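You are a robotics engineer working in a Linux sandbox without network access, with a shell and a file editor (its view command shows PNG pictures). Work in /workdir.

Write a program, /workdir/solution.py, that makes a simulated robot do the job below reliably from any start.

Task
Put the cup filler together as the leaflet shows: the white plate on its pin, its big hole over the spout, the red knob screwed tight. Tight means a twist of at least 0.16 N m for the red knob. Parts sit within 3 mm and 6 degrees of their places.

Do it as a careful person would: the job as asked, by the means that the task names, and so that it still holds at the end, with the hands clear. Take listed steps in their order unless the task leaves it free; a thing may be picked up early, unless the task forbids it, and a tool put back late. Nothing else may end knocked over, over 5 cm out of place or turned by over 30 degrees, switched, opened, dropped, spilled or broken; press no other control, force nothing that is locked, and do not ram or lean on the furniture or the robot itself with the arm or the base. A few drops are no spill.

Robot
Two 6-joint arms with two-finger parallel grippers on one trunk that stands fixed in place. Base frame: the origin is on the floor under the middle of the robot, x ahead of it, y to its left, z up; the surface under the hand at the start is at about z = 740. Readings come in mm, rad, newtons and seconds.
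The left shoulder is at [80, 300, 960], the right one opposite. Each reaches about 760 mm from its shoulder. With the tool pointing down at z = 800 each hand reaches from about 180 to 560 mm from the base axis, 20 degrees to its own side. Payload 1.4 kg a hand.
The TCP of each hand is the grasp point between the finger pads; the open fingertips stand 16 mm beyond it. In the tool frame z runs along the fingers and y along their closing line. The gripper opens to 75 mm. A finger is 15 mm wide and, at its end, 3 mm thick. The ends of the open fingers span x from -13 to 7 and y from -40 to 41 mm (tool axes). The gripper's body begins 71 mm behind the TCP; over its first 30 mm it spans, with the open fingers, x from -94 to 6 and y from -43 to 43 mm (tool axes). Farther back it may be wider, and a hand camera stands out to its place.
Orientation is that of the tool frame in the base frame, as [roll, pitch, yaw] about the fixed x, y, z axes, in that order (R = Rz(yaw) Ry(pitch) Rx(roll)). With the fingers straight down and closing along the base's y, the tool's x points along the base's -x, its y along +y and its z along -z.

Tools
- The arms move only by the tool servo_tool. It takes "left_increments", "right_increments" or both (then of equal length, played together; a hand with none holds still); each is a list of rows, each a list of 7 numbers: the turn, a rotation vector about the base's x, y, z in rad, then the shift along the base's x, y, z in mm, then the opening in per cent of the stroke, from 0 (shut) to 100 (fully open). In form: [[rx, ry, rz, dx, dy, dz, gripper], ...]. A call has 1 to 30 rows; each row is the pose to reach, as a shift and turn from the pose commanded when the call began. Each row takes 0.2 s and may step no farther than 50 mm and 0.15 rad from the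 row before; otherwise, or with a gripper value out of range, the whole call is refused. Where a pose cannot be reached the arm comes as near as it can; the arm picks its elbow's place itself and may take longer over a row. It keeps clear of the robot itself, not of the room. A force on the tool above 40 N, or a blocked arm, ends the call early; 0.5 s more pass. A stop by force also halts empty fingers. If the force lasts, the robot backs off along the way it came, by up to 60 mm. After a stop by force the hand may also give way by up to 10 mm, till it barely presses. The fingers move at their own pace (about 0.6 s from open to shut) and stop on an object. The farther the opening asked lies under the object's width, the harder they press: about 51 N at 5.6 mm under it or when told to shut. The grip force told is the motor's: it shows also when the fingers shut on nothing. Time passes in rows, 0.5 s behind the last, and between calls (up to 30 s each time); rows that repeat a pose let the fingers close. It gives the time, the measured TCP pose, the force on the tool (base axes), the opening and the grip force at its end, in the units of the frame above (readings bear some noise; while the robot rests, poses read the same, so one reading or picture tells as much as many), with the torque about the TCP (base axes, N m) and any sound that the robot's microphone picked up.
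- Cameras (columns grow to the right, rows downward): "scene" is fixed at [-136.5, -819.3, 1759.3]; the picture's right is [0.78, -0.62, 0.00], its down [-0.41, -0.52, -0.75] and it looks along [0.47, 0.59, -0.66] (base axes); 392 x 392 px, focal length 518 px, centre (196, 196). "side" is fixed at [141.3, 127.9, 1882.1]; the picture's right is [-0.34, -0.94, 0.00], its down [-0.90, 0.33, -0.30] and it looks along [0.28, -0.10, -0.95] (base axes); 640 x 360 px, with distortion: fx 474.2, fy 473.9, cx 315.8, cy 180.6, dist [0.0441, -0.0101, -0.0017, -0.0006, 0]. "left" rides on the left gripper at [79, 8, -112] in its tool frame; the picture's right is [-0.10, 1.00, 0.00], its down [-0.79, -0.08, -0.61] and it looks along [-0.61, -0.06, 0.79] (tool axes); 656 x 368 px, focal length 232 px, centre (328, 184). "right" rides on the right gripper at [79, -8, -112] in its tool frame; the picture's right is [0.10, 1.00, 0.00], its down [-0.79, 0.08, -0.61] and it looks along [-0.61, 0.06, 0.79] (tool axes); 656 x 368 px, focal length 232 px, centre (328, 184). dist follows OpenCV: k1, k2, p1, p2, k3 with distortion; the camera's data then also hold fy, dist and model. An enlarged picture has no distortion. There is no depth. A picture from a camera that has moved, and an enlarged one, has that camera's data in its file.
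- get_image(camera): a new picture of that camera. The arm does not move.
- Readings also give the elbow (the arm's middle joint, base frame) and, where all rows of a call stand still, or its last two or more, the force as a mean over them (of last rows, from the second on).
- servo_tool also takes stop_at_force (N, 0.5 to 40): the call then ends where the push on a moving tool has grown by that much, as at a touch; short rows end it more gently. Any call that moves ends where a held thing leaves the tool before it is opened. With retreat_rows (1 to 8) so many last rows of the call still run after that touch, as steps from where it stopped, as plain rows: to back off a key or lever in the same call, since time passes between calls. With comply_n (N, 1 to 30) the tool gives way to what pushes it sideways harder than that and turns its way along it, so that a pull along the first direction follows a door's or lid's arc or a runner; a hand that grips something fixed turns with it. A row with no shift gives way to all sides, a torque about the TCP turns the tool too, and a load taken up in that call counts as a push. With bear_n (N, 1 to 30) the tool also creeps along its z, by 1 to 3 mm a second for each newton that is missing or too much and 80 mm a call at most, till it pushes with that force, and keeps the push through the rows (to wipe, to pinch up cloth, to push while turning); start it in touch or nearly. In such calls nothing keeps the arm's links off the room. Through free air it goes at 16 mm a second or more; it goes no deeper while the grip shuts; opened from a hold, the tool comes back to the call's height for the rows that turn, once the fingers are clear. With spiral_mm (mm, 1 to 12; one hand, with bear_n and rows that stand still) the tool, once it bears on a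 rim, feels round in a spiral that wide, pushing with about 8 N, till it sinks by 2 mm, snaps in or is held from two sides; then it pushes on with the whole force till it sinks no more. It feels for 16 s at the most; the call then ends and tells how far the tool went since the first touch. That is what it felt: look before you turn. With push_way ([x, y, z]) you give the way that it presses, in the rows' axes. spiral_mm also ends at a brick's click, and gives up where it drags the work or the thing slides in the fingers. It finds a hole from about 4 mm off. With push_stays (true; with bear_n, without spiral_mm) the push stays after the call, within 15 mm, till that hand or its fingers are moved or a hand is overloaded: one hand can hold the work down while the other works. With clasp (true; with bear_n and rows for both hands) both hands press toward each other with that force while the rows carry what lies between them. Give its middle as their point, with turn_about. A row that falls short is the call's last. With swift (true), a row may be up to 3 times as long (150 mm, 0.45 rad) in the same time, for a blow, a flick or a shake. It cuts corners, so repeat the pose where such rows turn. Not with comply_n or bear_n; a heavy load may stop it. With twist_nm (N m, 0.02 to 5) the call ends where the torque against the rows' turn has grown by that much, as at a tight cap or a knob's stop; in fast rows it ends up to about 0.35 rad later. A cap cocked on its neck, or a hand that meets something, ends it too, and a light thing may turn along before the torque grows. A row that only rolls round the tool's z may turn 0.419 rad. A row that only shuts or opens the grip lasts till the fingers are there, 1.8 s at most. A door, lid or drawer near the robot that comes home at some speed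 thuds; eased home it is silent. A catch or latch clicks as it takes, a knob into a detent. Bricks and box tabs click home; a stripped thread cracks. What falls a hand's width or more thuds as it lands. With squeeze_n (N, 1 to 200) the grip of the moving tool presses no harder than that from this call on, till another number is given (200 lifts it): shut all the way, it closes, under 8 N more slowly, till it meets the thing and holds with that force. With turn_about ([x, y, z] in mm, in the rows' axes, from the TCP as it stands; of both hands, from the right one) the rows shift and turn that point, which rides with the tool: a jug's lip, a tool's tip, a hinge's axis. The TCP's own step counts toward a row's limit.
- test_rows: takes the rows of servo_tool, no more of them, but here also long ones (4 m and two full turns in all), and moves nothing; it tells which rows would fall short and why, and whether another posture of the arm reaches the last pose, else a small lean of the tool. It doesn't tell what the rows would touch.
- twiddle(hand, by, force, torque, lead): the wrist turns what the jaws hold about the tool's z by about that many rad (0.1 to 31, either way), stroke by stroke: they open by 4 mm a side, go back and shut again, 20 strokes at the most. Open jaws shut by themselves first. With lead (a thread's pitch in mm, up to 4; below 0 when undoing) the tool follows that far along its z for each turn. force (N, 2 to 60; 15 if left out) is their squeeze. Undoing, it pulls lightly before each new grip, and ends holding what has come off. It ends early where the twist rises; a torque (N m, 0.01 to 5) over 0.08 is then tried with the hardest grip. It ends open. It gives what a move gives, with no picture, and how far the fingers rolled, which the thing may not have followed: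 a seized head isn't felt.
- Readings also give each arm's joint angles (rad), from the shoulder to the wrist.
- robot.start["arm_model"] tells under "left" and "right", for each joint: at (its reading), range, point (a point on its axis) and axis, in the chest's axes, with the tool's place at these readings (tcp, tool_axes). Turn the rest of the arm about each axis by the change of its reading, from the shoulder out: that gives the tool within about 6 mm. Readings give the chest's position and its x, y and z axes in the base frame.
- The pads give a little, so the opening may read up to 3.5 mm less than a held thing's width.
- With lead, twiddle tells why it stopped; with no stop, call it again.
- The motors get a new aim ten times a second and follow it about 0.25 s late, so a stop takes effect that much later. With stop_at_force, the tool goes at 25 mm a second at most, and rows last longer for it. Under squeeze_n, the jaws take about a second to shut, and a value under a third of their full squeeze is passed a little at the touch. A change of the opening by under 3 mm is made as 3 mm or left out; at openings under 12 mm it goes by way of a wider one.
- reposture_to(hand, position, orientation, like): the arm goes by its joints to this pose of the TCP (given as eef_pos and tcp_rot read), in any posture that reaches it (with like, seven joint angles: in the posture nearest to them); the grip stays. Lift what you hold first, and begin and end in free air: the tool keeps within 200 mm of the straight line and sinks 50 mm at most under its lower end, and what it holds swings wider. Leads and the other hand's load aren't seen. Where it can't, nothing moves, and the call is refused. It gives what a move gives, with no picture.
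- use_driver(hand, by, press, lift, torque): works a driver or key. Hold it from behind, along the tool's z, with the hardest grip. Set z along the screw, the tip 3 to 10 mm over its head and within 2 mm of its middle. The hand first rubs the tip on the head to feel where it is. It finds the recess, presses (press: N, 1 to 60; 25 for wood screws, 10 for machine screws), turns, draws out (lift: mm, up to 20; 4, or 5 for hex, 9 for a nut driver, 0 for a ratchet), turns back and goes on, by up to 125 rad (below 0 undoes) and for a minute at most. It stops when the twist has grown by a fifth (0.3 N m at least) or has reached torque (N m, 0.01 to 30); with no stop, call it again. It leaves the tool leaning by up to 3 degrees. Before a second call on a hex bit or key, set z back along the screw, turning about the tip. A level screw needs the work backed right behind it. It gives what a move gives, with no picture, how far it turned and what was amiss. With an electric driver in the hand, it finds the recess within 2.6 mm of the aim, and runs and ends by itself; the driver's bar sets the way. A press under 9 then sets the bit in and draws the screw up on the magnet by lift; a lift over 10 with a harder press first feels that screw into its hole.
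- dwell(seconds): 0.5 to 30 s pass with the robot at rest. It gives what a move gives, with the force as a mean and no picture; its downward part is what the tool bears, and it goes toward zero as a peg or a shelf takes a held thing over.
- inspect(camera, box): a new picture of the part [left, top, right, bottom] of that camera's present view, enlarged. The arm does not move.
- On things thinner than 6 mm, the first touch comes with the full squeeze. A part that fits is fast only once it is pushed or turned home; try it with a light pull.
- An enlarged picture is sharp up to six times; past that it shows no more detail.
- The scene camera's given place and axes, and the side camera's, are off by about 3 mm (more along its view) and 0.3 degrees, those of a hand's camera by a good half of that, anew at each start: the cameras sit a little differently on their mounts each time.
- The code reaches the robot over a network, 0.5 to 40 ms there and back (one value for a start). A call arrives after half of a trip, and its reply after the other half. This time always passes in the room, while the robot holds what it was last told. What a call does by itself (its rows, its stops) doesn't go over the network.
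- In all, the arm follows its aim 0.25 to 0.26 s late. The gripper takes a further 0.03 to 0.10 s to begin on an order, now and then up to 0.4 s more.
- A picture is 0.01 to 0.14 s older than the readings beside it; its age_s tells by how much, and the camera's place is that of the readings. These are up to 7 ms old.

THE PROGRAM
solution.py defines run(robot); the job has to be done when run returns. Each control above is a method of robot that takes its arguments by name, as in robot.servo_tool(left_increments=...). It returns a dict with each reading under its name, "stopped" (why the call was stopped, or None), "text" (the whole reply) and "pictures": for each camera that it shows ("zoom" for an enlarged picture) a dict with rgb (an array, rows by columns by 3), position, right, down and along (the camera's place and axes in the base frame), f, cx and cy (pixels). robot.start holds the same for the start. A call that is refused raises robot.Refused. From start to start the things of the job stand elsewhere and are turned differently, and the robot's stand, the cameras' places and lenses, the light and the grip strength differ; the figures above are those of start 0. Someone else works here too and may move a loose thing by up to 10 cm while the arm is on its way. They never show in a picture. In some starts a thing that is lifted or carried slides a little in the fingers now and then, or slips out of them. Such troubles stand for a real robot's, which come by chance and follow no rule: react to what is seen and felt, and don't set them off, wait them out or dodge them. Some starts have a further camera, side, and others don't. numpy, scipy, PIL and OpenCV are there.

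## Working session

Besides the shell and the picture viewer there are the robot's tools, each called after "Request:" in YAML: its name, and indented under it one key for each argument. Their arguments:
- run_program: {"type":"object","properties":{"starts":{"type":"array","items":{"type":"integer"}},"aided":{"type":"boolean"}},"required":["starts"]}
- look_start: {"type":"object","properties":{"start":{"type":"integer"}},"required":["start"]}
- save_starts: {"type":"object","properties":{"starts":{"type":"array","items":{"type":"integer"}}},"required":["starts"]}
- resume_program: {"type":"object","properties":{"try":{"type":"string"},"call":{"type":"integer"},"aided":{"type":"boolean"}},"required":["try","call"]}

Start 0 reads:
time: 0.0
left_eef_pos: [399.7, 300.8, 884.5]
left_tcp_rot: [3.138, 0.005, 3.14]
left_wrist_force: [-0.3, -1.0, 0.1]
left_wrist_torque: [0.03, 0.03, -0.01]
left_finger_gap: 75.0
left_gripper_force: 0.0
left_joint angles: [0.0, 0.473, 0.0, 1.62, 1.044, 1.574, -0.002]
left_elbow: [200.1, 300.0, 1195.0]
right_eef_pos: [400.3, -301.0, 884.4]
right_tcp_rot: [-3.138, 0.009, -3.14]
right_wrist_force: [-0.5, -0.1, 0.0]
right_wrist_torque: [-0.01, -0.03, -0.03]
right_finger_gap: 75.0
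right_gripper_force: 0.1
right_joint angles: [-0.002, 0.471, 0.0, 1.62, 1.042, 1.574, -0.003]
right_elbow: [199.9, -299.8, 1195.1]
chest position: [0.0, 0.0, 960.0]
chest axes: [[1.0, 0.0, 0.0], [0.0, 1.0, 0.0], [0.0, 0.0, 1.0]]
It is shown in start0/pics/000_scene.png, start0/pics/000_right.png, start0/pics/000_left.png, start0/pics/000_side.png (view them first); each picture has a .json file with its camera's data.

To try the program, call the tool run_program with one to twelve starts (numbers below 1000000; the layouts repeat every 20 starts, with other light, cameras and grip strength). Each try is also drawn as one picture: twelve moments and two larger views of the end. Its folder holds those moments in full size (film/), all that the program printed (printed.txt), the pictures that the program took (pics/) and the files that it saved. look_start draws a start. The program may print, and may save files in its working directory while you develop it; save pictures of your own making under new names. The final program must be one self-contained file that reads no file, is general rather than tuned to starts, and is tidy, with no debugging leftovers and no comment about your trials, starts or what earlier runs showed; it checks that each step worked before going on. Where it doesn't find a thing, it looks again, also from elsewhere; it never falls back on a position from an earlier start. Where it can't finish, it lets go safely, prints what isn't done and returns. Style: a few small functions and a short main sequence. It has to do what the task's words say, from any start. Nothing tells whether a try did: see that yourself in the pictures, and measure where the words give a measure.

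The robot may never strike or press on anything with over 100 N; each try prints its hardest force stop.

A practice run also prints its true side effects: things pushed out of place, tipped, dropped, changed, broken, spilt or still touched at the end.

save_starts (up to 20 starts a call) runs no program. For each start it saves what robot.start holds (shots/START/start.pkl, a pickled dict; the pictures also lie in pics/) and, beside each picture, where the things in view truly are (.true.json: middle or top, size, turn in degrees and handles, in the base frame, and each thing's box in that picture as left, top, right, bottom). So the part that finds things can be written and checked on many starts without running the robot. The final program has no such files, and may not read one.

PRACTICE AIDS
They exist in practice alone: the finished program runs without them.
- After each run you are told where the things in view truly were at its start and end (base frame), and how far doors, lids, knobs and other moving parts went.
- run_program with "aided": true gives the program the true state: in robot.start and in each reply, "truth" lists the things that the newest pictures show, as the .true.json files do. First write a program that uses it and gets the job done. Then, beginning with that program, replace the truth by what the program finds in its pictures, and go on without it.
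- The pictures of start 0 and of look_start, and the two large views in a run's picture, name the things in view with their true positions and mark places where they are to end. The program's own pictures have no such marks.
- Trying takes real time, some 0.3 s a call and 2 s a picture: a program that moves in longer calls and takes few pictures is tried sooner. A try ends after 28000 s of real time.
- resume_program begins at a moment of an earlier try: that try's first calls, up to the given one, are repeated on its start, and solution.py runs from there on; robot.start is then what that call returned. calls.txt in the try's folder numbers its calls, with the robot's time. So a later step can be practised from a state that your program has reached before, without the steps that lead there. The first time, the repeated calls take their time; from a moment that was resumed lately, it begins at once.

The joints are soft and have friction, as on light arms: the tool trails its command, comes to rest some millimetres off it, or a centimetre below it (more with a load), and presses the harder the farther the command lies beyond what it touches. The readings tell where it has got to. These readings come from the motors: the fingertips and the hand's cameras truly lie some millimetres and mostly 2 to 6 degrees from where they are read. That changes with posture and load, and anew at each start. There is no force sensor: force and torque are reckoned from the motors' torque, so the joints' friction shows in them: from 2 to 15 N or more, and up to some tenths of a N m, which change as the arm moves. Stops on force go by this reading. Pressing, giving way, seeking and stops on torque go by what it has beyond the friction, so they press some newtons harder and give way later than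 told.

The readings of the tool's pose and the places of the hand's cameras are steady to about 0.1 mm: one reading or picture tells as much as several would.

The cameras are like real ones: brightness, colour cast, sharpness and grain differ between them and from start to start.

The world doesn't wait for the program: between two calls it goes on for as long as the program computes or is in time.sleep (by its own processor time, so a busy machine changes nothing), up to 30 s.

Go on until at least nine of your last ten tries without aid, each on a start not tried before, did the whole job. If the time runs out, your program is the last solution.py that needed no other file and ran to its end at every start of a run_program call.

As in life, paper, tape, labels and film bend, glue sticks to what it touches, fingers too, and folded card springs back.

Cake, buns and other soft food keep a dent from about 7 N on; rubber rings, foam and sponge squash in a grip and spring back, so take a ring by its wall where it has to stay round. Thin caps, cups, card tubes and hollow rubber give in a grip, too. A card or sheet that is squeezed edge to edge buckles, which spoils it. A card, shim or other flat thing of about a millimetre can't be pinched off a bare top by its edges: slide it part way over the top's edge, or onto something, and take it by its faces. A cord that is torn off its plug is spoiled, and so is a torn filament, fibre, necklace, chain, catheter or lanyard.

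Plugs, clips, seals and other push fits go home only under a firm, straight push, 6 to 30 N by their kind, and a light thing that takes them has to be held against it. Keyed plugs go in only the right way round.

```bash
cd /workdir; ls -laR . | head -60; cat start0/pics/*.json; nproc; python3 -V; pip list 2>/dev/null | head -50
```

```text
.:
total 16
drwxr-xr-x  4 agent agent 4096 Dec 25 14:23 .
drwxr-xr-x 22 root  root  4096 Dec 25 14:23 ..
drwxr-xr-x  2 agent agent 4096 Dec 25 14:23 pics
drwxr-xr-x  3 agent agent 4096 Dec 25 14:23 start0

./pics:
total 8
drwxr-xr-x 2 agent agent 4096 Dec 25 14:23 .
drwxr-xr-x 4 agent agent 4096 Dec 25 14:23 ..

./start0:
total 12
drwxr-xr-x 3 agent agent 4096 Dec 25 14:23 .
drwxr-xr-x 4 agent agent 4096 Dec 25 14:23 ..
drwxr-xr-x 2 agent agent 4096 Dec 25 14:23 pics

./start0/pics:
total 1200
drwxr-xr-x 2 agent agent   4096 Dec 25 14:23 .
drwxr-xr-x 3 agent agent   4096 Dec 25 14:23 ..
-rw-r--r-- 1 agent agent    196 Jan  1  1970 000_left.json
-rw-r--r-- 1 agent agent 273468 Jan  1  1970 000_left.png
-rw-r--r-- 1 agent agent    197 Jan  1  1970 000_right.json
-rw-r--r-- 1 agent agent 305130 Jan  1  1970 000_right.png
-rw-r--r-- 1 agent agent    198 Jan  1  1970 000_scene.json
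-rw-r--r-- 1 agent agent 243121 Jan  1  1970 000_scene.png
-rw-r--r-- 1 agent agent    277 Jan  1  1970 000_side.json
-rw-r--r-- 1 agent agent 375877 Jan  1  1970 000_side.png
{"position": [320.4, 308.5, 996.4], "right": [0.0991, 0.9951, 0.0044], "down": [0.7844, -0.0808, 0.6151], "along": [0.6124, -0.0575, -0.7884], "f": 232.5, "cx": 328.0, "cy": 184.0, "age_s": 0.031}{"position": [320.0, -308.2, 996.8], "right": [-0.0988, 0.9951, -0.0034], "down": [0.7822, 0.0797, 0.6179], "along": [0.6151, 0.0585, -0.7862], "f": 232.5, "cx": 328.0, "cy": 184.0, "age_s": 0.036}{"position": [-136.5, -819.3, 1759.3], "right": [0.7837, -0.6212, 0.0], "down": [-0.4091, -0.5161, -0.7525], "along": [0.4674, 0.5897, -0.6586], "f": 517.9, "cx": 196.0, "cy": 196.0, "age_s": 0.055}{"position": [141.3, 127.9, 1882.1], "right": [-0.3433, -0.9392, 0.0], "down": [-0.8954, 0.3273, -0.3019], "along": [0.2836, -0.1037, -0.9533], "f": 474.2, "cx": 315.8, "cy": 180.6, "fy": 473.9, "dist": [0.0441, -0.0101, -0.0017, -0.0006, 0], "model": "radial", "age_s": 0.056}2
Python 3.13.15
```

View /workdir/start0/pics/000_scene.png

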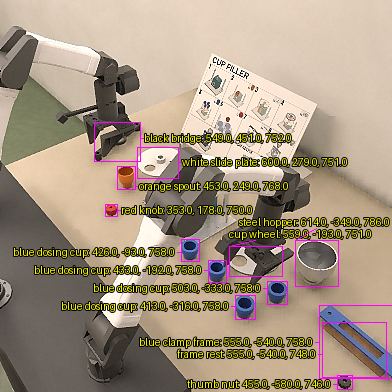

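View /workdir/start0/pics/000_right.png

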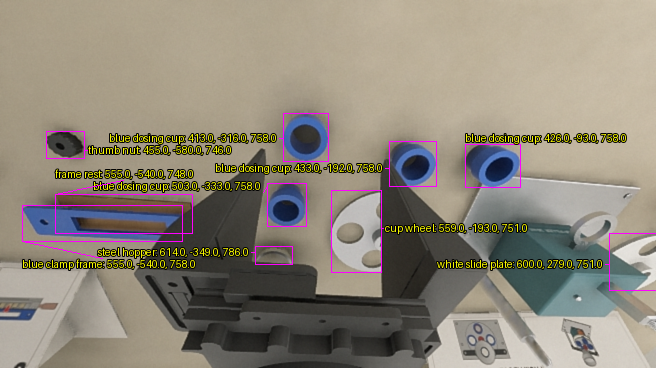

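View /workdir/start0/pics/000_left.png

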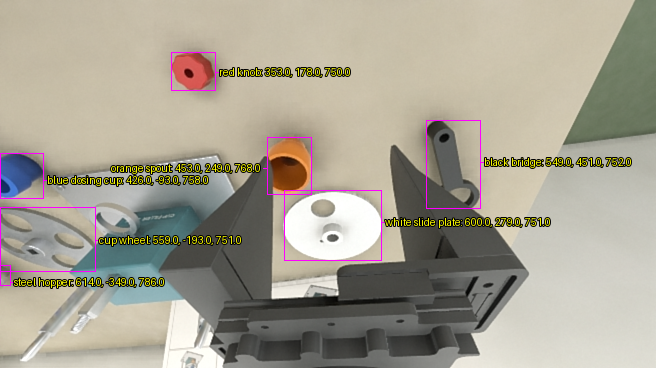

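View /workdir/start0/pics/000_side.png

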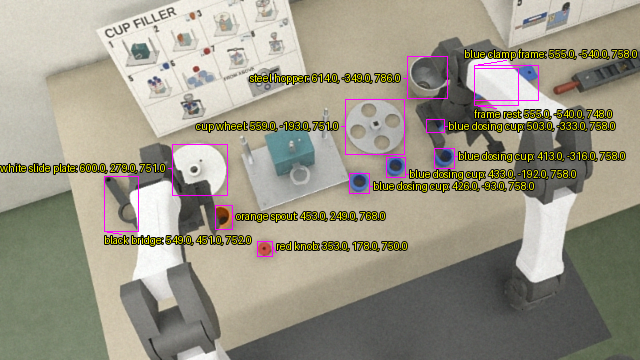

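Request:
save_starts:
  starts: [0,1,2,3,4,5,6,7,8,9,10,11,12,13,14,15,16,17,18,19]

```text
shots/0: start.pkl, pics/000_scene.true.json, pics/000_right.true.json, pics/000_left.true.json, pics/000_side.true.json
shots/1: start.pkl, pics/000_scene.true.json, pics/000_right.true.json, pics/000_left.true.json, pics/000_side.true.json
shots/2: start.pkl, pics/000_scene.true.json, pics/000_right.true.json, pics/000_left.true.json, pics/000_side.true.json
shots/3: start.pkl, pics/000_scene.true.json, pics/000_right.true.json, pics/000_left.true.json, pics/000_side.true.json
shots/4: start.pkl, pics/000_scene.true.json, pics/000_right.true.json, pics/000_left.true.json, pics/000_side.true.json
shots/5: start.pkl, pics/000_scene.true.json, pics/000_right.true.json, pics/000_left.true.json, pics/000_side.true.json
shots/6: start.pkl, pics/000_scene.true.json, pics/000_right.true.json, pics/000_left.true.json, pics/000_side.true.json
shots/7: start.pkl, pics/000_scene.true.json, pics/000_right.true.json, pics/000_left.true.json, pics/000_side.true.json
shots/8: start.pkl, pics/000_scene.true.json, pics/000_right.true.json, pics/000_left.true.json, pics/000_side.true.json
shots/9: start.pkl, pics/000_scene.true.json, pics/000_right.true.json, pics/000_left.true.json, pics/000_side.true.json
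shots/10: start.pkl, pics/000_scene.true.json, pics/000_right.true.json, pics/000_left.true.json, pics/000_side.true.json
shots/11: start.pkl, pics/000_scene.true.json, pics/000_right.true.json, pics/000_left.true.json, pics/000_side.true.json
shots/12: start.pkl, pics/000_scene.true.json, pics/000_right.true.json, pics/000_left.true.json, pics/000_side.true.json
shots/13: start.pkl, pics/000_scene.true.json, pics/000_right.true.json, pics/000_left.true.json, pics/000_side.true.json
shots/14: start.pkl, pics/000_scene.true.json, pics/000_right.true.json, pics/000_left.true.json, pics/000_side.true.json
shots/15: start.pkl, pics/000_scene.true.json, pics/000_right.true.json, pics/000_left.true.json, pics/000_side.true.json
shots/16: start.pkl, pics/000_scene.true.json, pics/000_right.true.json, pics/000_left.true.json, pics/000_side.true.json
shots/17: start.pkl, pics/000_scene.true.json, pics/000_right.true.json, pics/000_left.true.json, pics/000_side.true.json
shots/18: start.pkl, pics/000_scene.true.json, pics/000_right.true.json, pics/000_left.true.json, pics/000_side.true.json
shots/19: start.pkl, pics/000_scene.true.json, pics/000_right.true.json, pics/000_left.true.json, pics/000_side.true.json
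```

```bash
cd /workdir; cat > solution.py <<'E'
import numpy as np
from PIL import Image
def run(robot):
    print(robot.start.keys())
    print(robot.start['text'])
    print(robot.start['arm_model'])
    for t in robot.start.get('truth',[]): print(t)
    print([m for m in dir(robot) if not m.startswith('_')])
    for cam,box in [('side',[95,0,305,130]),('side',[95,0,200,70]),('side',[190,0,300,70]),('side',[120,50,230,130]),('side',[200,40,310,115]),('side',[470,0,640,110]),('scene',[195,50,325,190]),('side',[220,95,360,220])]:
        r=robot.inspect(camera=cam,box=box)
        print(r['text'])
        print({k:(v if k!='rgb' else v.shape) for k,v in r['pictures']['zoom'].items()})
E
```

```text
(no output)
```

Request:
run_program:
  starts: [0]
  aided: true

```text
start 0: the program ran to its end; ended at 0 s after 8 calls; force stops 0; side effects: none; picture: runs/002_start0/film.png
truly, at the start (base frame, mm): orange spout middle [453.0, 249.0, 768.0], turned -100.0 degrees; white slide plate middle [600.0, 279.0, 751.0], turned -81.0 degrees; cup wheel middle [559.0, -193.0, 751.0], turned -91.0 degrees; blue dosing cup middle [426.0, -93.0, 758.0], turned -121.0 degrees; blue dosing cup middle [433.0, -192.0, 758.0], turned -78.0 degrees; blue dosing cup middle [413.0, -316.0, 758.0], turned -74.0 degrees; blue dosing cup middle [503.0, -333.0, 758.0], turned -113.0 degrees; black bridge middle [549.0, 451.0, 752.0], turned 18.0 degrees; steel hopper middle [614.0, -349.0, 786.0], turned -81.0 degrees; red knob middle [353.0, 178.0, 750.0], turned -96.0 degrees; blue clamp frame middle [555.0, -540.0, 758.0], turned -90.0 degrees; thumb nut middle [455.0, -580.0, 746.0], turned -90.0 degrees; frame rest middle [555.0, -540.0, 748.0],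 turned -90.0 degrees
truly, at the end (base frame, mm): orange spout middle [453.0, 249.0, 768.0], turned -100.0 degrees; white slide plate middle [600.0, 279.0, 751.0], turned -81.0 degrees; cup wheel middle [559.0, -193.0, 751.0], turned -91.0 degrees; blue dosing cup middle [426.0, -93.0, 758.0], turned -121.0 degrees; blue dosing cup middle [433.0, -192.0, 758.0], turned -78.0 degrees; blue dosing cup middle [413.0, -316.0, 758.0], turned -74.0 degrees; blue dosing cup middle [503.0, -333.0, 758.0], turned -113.0 degrees; black bridge middle [549.0, 451.0, 752.0], turned 18.0 degrees; steel hopper middle [614.0, -349.0, 786.0], turned -81.0 degrees; red knob middle [353.0, 178.0, 750.0], turned -96.0 degrees; blue clamp frame middle [555.0, -540.0, 758.0], turned -90.0 degrees; thumb nut middle [455.0, -580.0, 746.0], turned -90.0 degrees; frame rest middle [555.0, -540.0, 748.0], turned -90.0 degrees
yaw': -90.0, 'tilt': 0, 'foot_top_z': [740.0, 756.0]}
['Refused', 'start']
2.77 times; it has an f, cx and cy of its own
{'position': array([ 141.3,  127.9, 1882.1]), 'right': array([-0.3433, -0.9392,  0.    ]), 'down': array([-0.8954,  0.3273, -0.3019]), 'along': array([ 0.2836, -0.1037, -0.9533]), 'f': 1314.1, 'cx': 637.4, 'cy': 496.6, 'age_s': 0.106, 'rgb': (358, 640, 3)}
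5.15 times; it has an f, cx and cy of its own
{'position': array([ 141.3,  127.9, 1882.1]), 'right': array([-0.3433, -0.9392,  0.    ]), 'down': array([-0.8954,  0.3273, -0.3019]), 'along': array([ 0.2836, -0.1037, -0.9533]), 'f': 2440.6, 'cx': 1175.9, 'cy': 920.1, 'age_s': 0.069, 'rgb': (358, 640, 3)}
5.16 times; it has an f, cx and cy of its own
{'position': array([ 141.3,  127.9, 1882.1]), 'right': array([-0.3433, -0.9392,  0.    ]), 'down': array([-0.8954,  0.3273, -0.3019]), 'along': array([ 0.2836, -0.1037, -0.9533]), 'f': 2449.0, 'cx': 683.0, 'cy': 925.7, 'age_s': 0.099, 'rgb': (358, 640, 3)}
4.49 times; it has an f, cx and cy of its own
{'position': array([ 141.3,  127.9, 1882.1]), 'right': array([-0.3433, -0.9392,  0.    ]), 'down': array([-0.8954,  0.3273, -0.3019]), 'along': array([ 0.2836, -0.1037, -0.9533]), 'f': 2131.5, 'cx': 947.9, 'cy': 583.4, 'age_s': 0.063, 'rgb': (358, 640, 3)}
4.80 times; it has an f, cx and cy of its own
{'position': array([ 141.3,  127.9, 1882.1]), 'right': array([-0.3433, -0.9392,  0.    ]), 'down': array([-0.8954,  0.3273, -0.3019]), 'along': array([ 0.2836, -0.1037, -0.9533]), 'f': 2275.6, 'cx': 610.5, 'cy': 671.7, 'age_s': 0.103, 'rgb': (358, 640, 3)}
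3.27 times; it has an f, cx and cy of its own
{'position': array([ 141.3,  127.9, 1882.1]), 'right': array([-0.3433, -0.9392,  0.    ]), 'down': array([-0.8954,  0.3273, -0.3019]), 'along': array([ 0.2836, -0.1037, -0.9533]), 'f': 1551.5, 'cx': -408.8, 'cy': 584.1, 'age_s': 0.066, 'rgb': (358, 640, 3)}
2.80 times; it has an f, cx and cy of its own
{'position': array([-136.5, -819.3, 1759.3]), 'right': array([ 0.7837, -0.6212,  0.    ]), 'down': array([-0.4091, -0.5161, -0.7525]), 'along': array([ 0.4674,  0.5897, -0.6586]), 'f': 1450.0, 'cx': 16.8, 'cy': 408.8, 'age_s': 0.105, 'rgb': (392, 392, 3)}
2.87 times; it has an f, cx and cy of its own
{'position': array([ 141.3,  127.9, 1882.1]), 'right': array([-0.3433, -0.9392,  0.    ]), 'down': array([-0.8954,  0.3273, -0.3019]), 'along': array([ 0.2836, -0.1037, -0.9533]), 'f': 1361.3, 'cx': 393.7, 'cy': 245.1, 'age_s': 0.069, 'rgb': (358, 640, 3)}
```

```bash
cd /workdir; ls -R runs/002_start0; cat runs/002_start0/printed.txt | cut -c1-1500 | head -60; cat runs/002_start0/calls.txt
```

```text
runs/002_start0:
calls.txt
film
film.png
pics
printed.txt
solution.py

runs/002_start0/film:
00_0s.png
01_0s.png
02_0s.png
03_0s.png
04_0s.png
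05_0s.png
06_0s.png
07_0s.png
08_0s.png
09_0s.png
10_0s.png
11_0s.png

runs/002_start0/pics:
000_left.json
000_left.png
000_right.json
000_right.png
000_scene.json
000_scene.png
000_side.json
000_side.png
001_zoom.json
001_zoom.png
002_zoom.json
002_zoom.png
003_zoom.json
003_zoom.png
004_zoom.json
004_zoom.png
005_zoom.json
005_zoom.png
006_zoom.json
006_zoom.png
007_zoom.json
007_zoom.png
008_zoom.json
008_zoom.png
dict_keys(['stopped', 'text', 'time', 'left_eef_pos', 'left_tcp_rot', 'left_wrist_force', 'left_wrist_torque', 'left_finger_gap', 'left_gripper_force', 'left_joint angles', 'left_elbow', 'right_eef_pos', 'right_tcp_rot', 'right_wrist_force', 'right_wrist_torque', 'right_finger_gap', 'right_gripper_force', 'right_joint angles', 'right_elbow', 'chest position', 'chest axes', 'truth', 'pictures', 'arm_model'])
time: 0.0
left_eef_pos: [399.7, 300.8, 884.5]
left_tcp_rot: [3.138, 0.005, 3.14]
left_wrist_force: [-0.3, -1.0, 0.1]
left_wrist_torque: [0.03, 0.03, -0.01]
left_finger_gap: 75.0
left_gripper_force: 0.0
left_joint angles: [0.0, 0.473, 0.0, 1.62, 1.044, 1.574, -0.002]
left_elbow: [200.1, 300.0, 1195.0]
right_eef_pos: [400.3, -301.0, 884.4]
right_tcp_rot: [-3.138, 0.009, -3.14]
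right_wrist_force: [-0.5, -0.1, 0.0]
right_wrist_torque: [-0.01, -0.03, -0.03]
right_finger_gap: 75.0
right_gripper_force: 0.1
right_joint angles: [-0.002, 0.471, 0.0, 1.62, 1.042, 1.574, -0.003]
right_elbow: [199.9, -299.8, 1195.1]
chest position: [0.0, 0.0, 960.0]
chest axes: [[1.0, 0.0, 0.0], [0.0, 1.0, 0.0], [0.0, 0.0, 1.0]]
{'left': {'at': [-0.00017, 0.47333, 0.0, 1.61949, 1.04423, 1.57499, -0.00175], 'range': [[-2.58309, 3.01942], [-1.53589, 2.05949], [0.0, 0.0], [0.03491, 3.05433], [-1.53589, 1.53589], [0.03491, 3.10669], [-2.05949, 2.05949]], 'point': [[60.0, 300.0, -40.9], [80.0, 300.0, 0.0], [80.0, 300.0, 0.0], [200.3, 300.0, 235.0], [442.6, 300.0, 164.8], [482.5, 300.1, 91.0], [443.1, 300.2, 55.5]], 'axis': [[0.0, 0.0, -1.0], [-0.0002, 1.0, 0.0], [0.0, 0.0, 0.0], [-0.0002, 1.0, 0.0], [-0.0002, 1.0, 0.0], [1.0, 0.0002, 0.0046], [-0.0046, -0.0041, 1.0]], 'slides': [False, False, False, False, False, False, False], 'tcp': [399.7, 300.8, -75.7], 'tool_axes': [[-1.0, 0.0016, -0.0046], [0.0016, 1.0, 0.0041], [0.0046, 0.0041, -1.0]]}, 'right': {'at': [-0.00105, 0.47176, 0.0, 1.62036, 1.04144, 1.57376, -0.00262], 'range': [[-2.58309, 3.01942], [-1.53589, 2.05949], [0.0, 0.0], [0.03491, 3.05433], [-1.53589, 1.53589], [0.03491, 3.10669], [-2.05949, 2.05949]], 'point': [[60.0, -300.0, -40.9], [80.0, -300.0, 0.0], [80.0, -300.0, 0.0], [200.0, -300.1, 235.2], [442.3, -300.4, 165.2], [482.4, -300.5, 91.5], [443.2, -300.5, 55.9]], 'axis': [[0.0, 0.0, 1.0], [0.0011, 1.0, 0.0], [0.0, 0.0, 0.0], [0.0011, 1.0, 0.0], [0.0011, 1.0, 0.0], [-1.0, 0.0011, -0.0079], [0.0079, -0.0029, -1.0]], 'slides': [False, False, False, False, False, False, False], 'tcp': [400.2, -301.0, -75.5], 'tool_axes': [[-1.0, -0.0016, -0.0079], [-0.0016, 1.0, -0.0029], [0.0079, -0.0029, -1.0]]}}
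{'name': 'orange spout', 'centre': [453.0, 249.0, 768.0], 'size': [51.0, 51.0, 57.0], 'yaw': -100.0, 'tilt': 0, 'foot_top_z': [740.0, 797.0]}
{'name': 'white slide plate', 'centre': [600.0, 279.0, 751.0], 'size': [152.0, 152.0, 22.0], 'yaw': -81.0, 'tilt': 0, 'foot_top_z': [740.0, 762.0]}
{'name': 'cup wheel', 'centre': [559.0, -193.0, 751.0], 'size': [152.0, 152.0, 22.0], 'yaw': -91.0, 'tilt': 0, 'foot_top_z': [740.0, 762.0]}
{'name': 'blue dosing cup', 'centre': [426.0, -93.0, 758.0], 'size': [46.0, 46.0, 37.0], 'yaw': -121.0, 'tilt': 0, 'foot_top_z': [740.0, 777.0]}
{'name': 'blue dosing cup', 'centre': [433.0, -192.0, 758.0], 'size': [46.0, 46.0, 37.0], 'yaw': -78.0, 'tilt': 0, 'foot_top_z': [740.0, 777.0]}
{'name': 'blue dosing cup', 'centre': [413.0, -316.0, 758.0], 'size': [46.0, 46.0, 37.0], 'yaw': -74.0, 'tilt': 0, 'foot_top_z': [740.0, 777.0]}
{'name': 'blue dosing cup', 'centre': [503.0, -333.0, 758.0], 'size': [46.0, 46.0, 37.0], 'yaw': -113.0, 'tilt': 0, 'foot_top_z': [740.0, 777.0]}
{'name': 'black bridge', 'centre': [549.0, 451.0, 752.0], 'size': [223.0, 56.0, 24.0], 'yaw': 18.0, 'tilt': 0, 'foot_top_z': [740.0, 764.0]}
{'name': 'steel hopper', 'centre': [614.0, -349.0, 786.0], 'size': [97.0, 95.0, 92.0], 'yaw': -81.0, 'tilt': 0, 'foot_top_z': [740.0, 832.0]}
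{'name': 'red knob', 'centre': [353.0, 178.0, 750.0], 'size': [32.0, 32.0, 20.0], 'yaw': -96.0, 'tilt': 0, 'foot_top_z': [740.0, 760.0]}
{'name': 'blue clamp frame', 'centre': [555.0, -540.0, 758.0], 'size': [208.0, 42.0, 5.0], 'yaw': -90.0, 'tilt': 0, 'foot_top_z': [756.0, 761.0]}
{'name': 'thumb nut', 'centre': [455.0, -580.0, 746.0], 'size': [28.0, 28.0, 12.0], 'yaw': -90.0, 'tilt': 0, 'foot_top_z': [740.0, 752.0]}
{'name': 'frame rest', 'centre': [555.0, -540.0, 748.0], 'size': [160.0, 60.0, 16.0], 'yaw': -90.0, 'tilt': 0, 'foot_top_z': [740.0, 756.0]}
['Refused', 'start']
2.77 times; it has an f, cx and cy of its own
{'position': array([ 141.3,  127.9, 1882.1]), 'right': array([-0.3433, -0.9392,  0.    ]), 'down': array([-0.8954,  0.3273, -0.3019]), 'along': array([ 0.2836, -0.1037, -0.9533]), 'f': 1314.1, 'cx': 637.4, 'cy': 496.6, 'age_s': 0.106, 'rgb': (358, 640, 3)}
5.15 times; it has an f, cx and cy of its own
{'position': array([ 141.3,  127.9, 1882.1]), 'right': array([-0.3433, -0.9392,  0.    ]), 'down': array([-0.8954,  0.3273, -0.3019]), 'along': array([ 0.2836, -0.1037, -0.9533]), 'f': 2440.6, 'cx': 1175.9, 'cy': 920.1, 'age_s': 0.069, 'rgb': (358, 640, 3)}
5.16 times; it has an f, cx and cy of its own
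{'position': array([ 141.3,  127.9, 1882.1]), 'right': array([-0.3433, -0.9392,  0.    ]), 'down': array([-0.8954,  0.3273, -0.3019]), 'along': array([ 0.2836, -0.1037, -0.9533]), 'f': 2449.0, 'cx': 683.0, 'cy': 925.7, 'age_s': 0.099, 'rgb': (358, 640, 3)}
4.49 times; it has an f, cx and cy of its own
{'position': array([ 141.3,  127.9, 1882.1]), 'right': array([-0.3433, -0.9392,  0.    ]), 'down': array([-0.8954,  0.3273, -0.3019]), 'along': array([ 0.2836, -0.1037, -0.9533]), 'f': 2131.5, 'cx': 947.9, 'cy': 583.4, 'age_s': 0.063, 'rgb': (358, 640, 3)}
4.80 times; it has an f, cx and cy of its own
{'position': array([ 141.3,  127.9, 1882.1]), 'right': array([-0.3433, -0.9392,  0.    ]), 'down': array([-0.8954,  0.3273, -0.3019]), 'along': array([ 0.2836, -0.1037, -0.9533]), 'f': 2275.6, 'cx': 610.5, 'cy': 671.7, 'age_s': 0.103, 'rgb': (358, 640, 3)}
3.27 times; it has an f, cx and cy of its own
{'position': array([ 141.3,  127.9, 1882.1]), 'right': array([-0.3433, -0.9392,  0.    ]), 'down': array([-0.8954,  0.3273, -0.3019]), 'along': array([ 0.2836, -0.1037, -0.9533]), 'f': 1551.5, 'cx': -408.8, 'cy': 584.1, 'age_s': 0.066, 'rgb': (358, 640, 3)}
2.80 times; it has an f, cx and cy of its own
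{'position': array([-136.5, -819.3, 1759.3]), 'right': array([ 0.7837, -0.6212,  0.    ]), 'down': array([-0.4091, -0.5161, -0.7525]), 'along': array([ 0.4674,  0.5897, -0.6586]), 'f': 1450.0, 'cx': 16.8, 'cy': 408.8, 'age_s': 0.105, 'rgb': (392, 392, 3)}
2.87 times; it has an f, cx and cy of its own
{'position': array([ 141.3,  127.9, 1882.1]), 'right': array([-0.3433, -0.9392,  0.    ]), 'down': array([-0.8954,  0.3273, -0.3019]), 'along': array([ 0.2836, -0.1037, -0.9533]), 'f': 1361.3, 'cx': 393.7, 'cy': 245.1, 'age_s': 0.069, 'rgb': (358, 640, 3)}
1 0.1 s inspect
2 0.1 s inspect
3 0.1 s inspect
4 0.1 s inspect
5 0.2 s inspect
6 0.2 s inspect
7 0.2 s inspect
8 0.3 s inspect
```

View /workdir/runs/002_start0/pics/001_zoom.png

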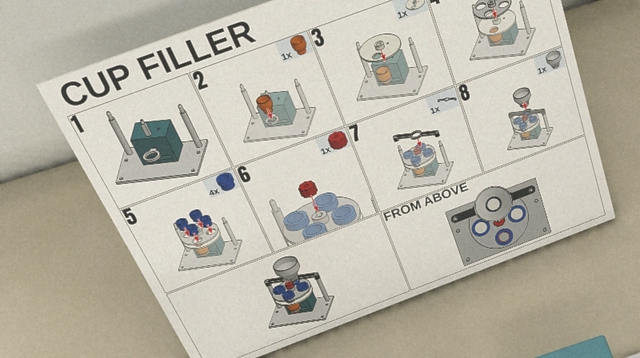

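View /workdir/runs/002_start0/pics/006_zoom.png

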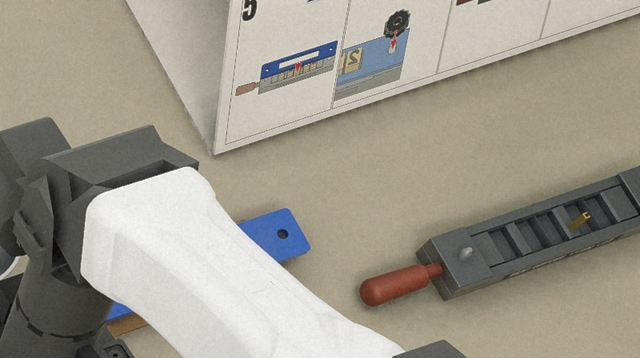

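View /workdir/runs/002_start0/pics/008_zoom.png

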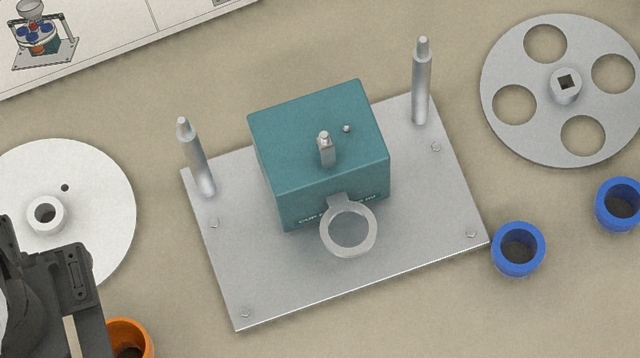

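View /workdir/runs/002_start0/film.png

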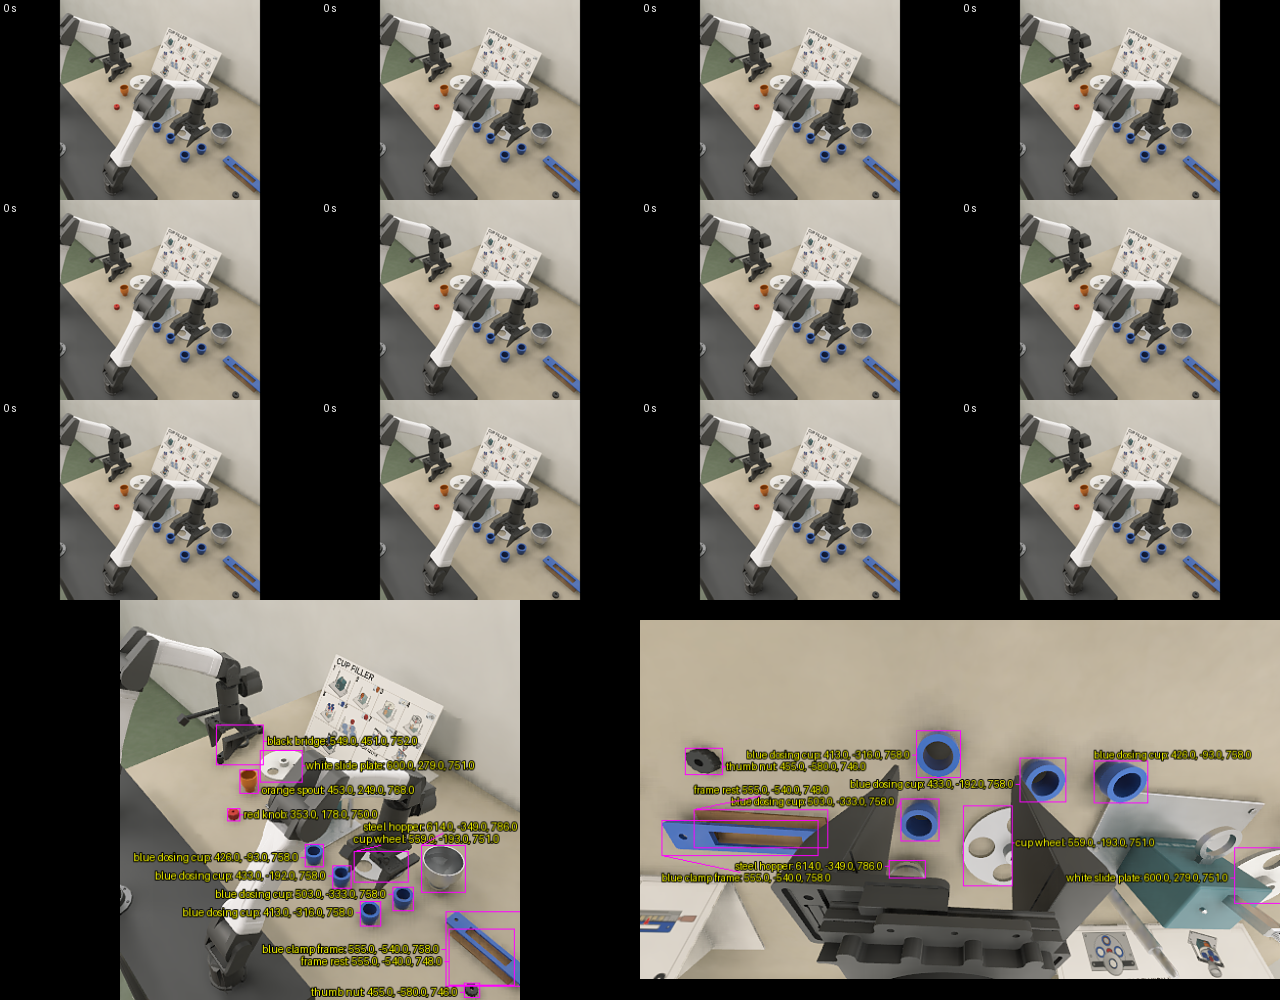

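```bash
cd /workdir; python3 -c "
from PIL import Image
ims=[Image.open(f'runs/002_start0/pics/00{i}_zoom.png') for i in (2,3,4,5)]
W=Image.new('RGB',(1280,716))
for i,m in enumerate(ims): W.paste(m,((i%2)*640,(i//2)*358))
W.resize((1920,1074),Image.LANCZOS).save('pics/leaf.png')
import glob
for cam in ['scene','side']:
  ims=[Image.open(f'shots/{i}/pics/000_{cam}.png') for i in range(20)]
  w,h=ims[0].size
  n=5 if cam=='scene' else 3
  W=Image.new('RGB',(w*n,h*((20+n-1)//n)))
  for i,m in enumerate(ims): W.paste(m,((i%n)*w,(i//n)*h))
  W.save(f'pics/all_{cam}.png'); print([m.size for m in ims])
"; ls shots/1/pics; cat shots/1/pics/000_side.true.json
```

```text
[(392, 392), (392, 392), (392, 392), (392, 392), (392, 392), (392, 392), (392, 392), (392, 392), (392, 392), (392, 392), (392, 392), (392, 392), (392, 392), (392, 392), (392, 392), (392, 392), (392, 392), (392, 392), (392, 392), (392, 392)]
[(640, 360), (640, 360), (640, 360), (640, 360), (640, 360), (640, 360), (640, 360), (640, 360), (640, 360), (640, 360), (640, 360), (640, 360), (640, 360), (640, 360), (640, 360), (640, 360), (640, 360), (640, 360), (640, 360), (640, 360)]
000_left.json
000_left.png
000_left.true.json
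000_right.json
000_right.png
000_right.true.json
000_scene.json
000_scene.png
000_scene.true.json
000_side.json
000_side.png
000_side.true.json
{"time_s": 0.0, "things": [{"name": "orange spout", "centre": [415.0, 204.0, 768.0], "size": [51.0, 51.0, 57.0], "yaw": -60.0, "tilt": 0, "foot_top_z": [740.0, 797.0], "box": [227, 165, 246, 185]}, {"name": "white slide plate", "centre": [592.0, 246.0, 751.0], "size": [152.0, 152.0, 22.0], "yaw": -102.0, "tilt": 0, "foot_top_z": [740.0, 762.0], "box": [209, 94, 261, 144]}, {"name": "cup wheel", "centre": [611.0, -173.0, 751.0], "size": [152.0, 152.0, 22.0], "yaw": -79.0, "tilt": 0, "foot_top_z": [740.0, 762.0], "box": [350, 105, 402, 156]}, {"name": "blue dosing cup", "centre": [397.0, -33.0, 758.0], "size": [46.0, 46.0, 37.0], "yaw": -79.0, "tilt": 0, "foot_top_z": [740.0, 777.0], "box": [312, 185, 328, 201]}, {"name": "blue dosing cup", "centre": [370.0, -204.0, 758.0], "size": [46.0, 46.0, 37.0], "yaw": -110.0, "tilt": 0, "foot_top_z": [740.0, 777.0], "box": [371, 202, 388, 219]}, {"name": "blue dosing cup", "centre": [477.0, -214.0, 758.0], "size": [46.0, 46.0, 37.0], "yaw": -80.0, "tilt": 0, "foot_top_z": [740.0, 777.0], "box": [378, 165, 395, 182]}, {"name": "blue dosing cup", "centre": [552.0, -330.0, 758.0], "size": [46.0, 46.0, 37.0], "yaw": -75.0, "tilt": 0, "foot_top_z": [740.0, 777.0], "box": [421, 145, 435, 155]}, {"name": "black bridge", "centre": [459.0, 454.0, 752.0], "size": [223.0, 56.0, 24.0], "yaw": 24.0, "tilt": 0, "foot_top_z": [740.0, 764.0], "box": [154, 164, 166, 189]}, {"name": "steel hopper", "centre": [702.0, -365.0, 786.0], "size": [97.0, 95.0, 92.0], "yaw": -88.0, "tilt": 0, "foot_top_z": [740.0, 832.0], "box": [432, 80, 470, 118]}, {"name": "red knob", "centre": [326.0, 279.0, 750.0], "size": [32.0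, 32.0, 20.0], "yaw": -107.0, "tilt": 0, "foot_top_z": [740.0, 760.0], "box": [201, 198, 214, 210]}, {"name": "blue clamp frame", "centre": [555.0, -540.0, 758.0], "size": [208.0, 42.0, 5.0], "yaw": -90.0, "tilt": 0, "foot_top_z": [756.0, 761.0], "box": [476, 152, 541, 174]}, {"name": "thumb nut", "centre": [455.0, -580.0, 746.0], "size": [28.0, 28.0, 12.0], "yaw": -90.0, "tilt": 0, "foot_top_z": [740.0, 752.0], "box": [508, 194, 519, 205]}, {"name": "frame rest", "centre": [555.0, -540.0, 748.0], "size": [160.0, 60.0, 16.0], "yaw": -90.0, "tilt": 0, "foot_top_z": [740.0, 756.0], "box": [476, 150, 529, 177]}]}
```

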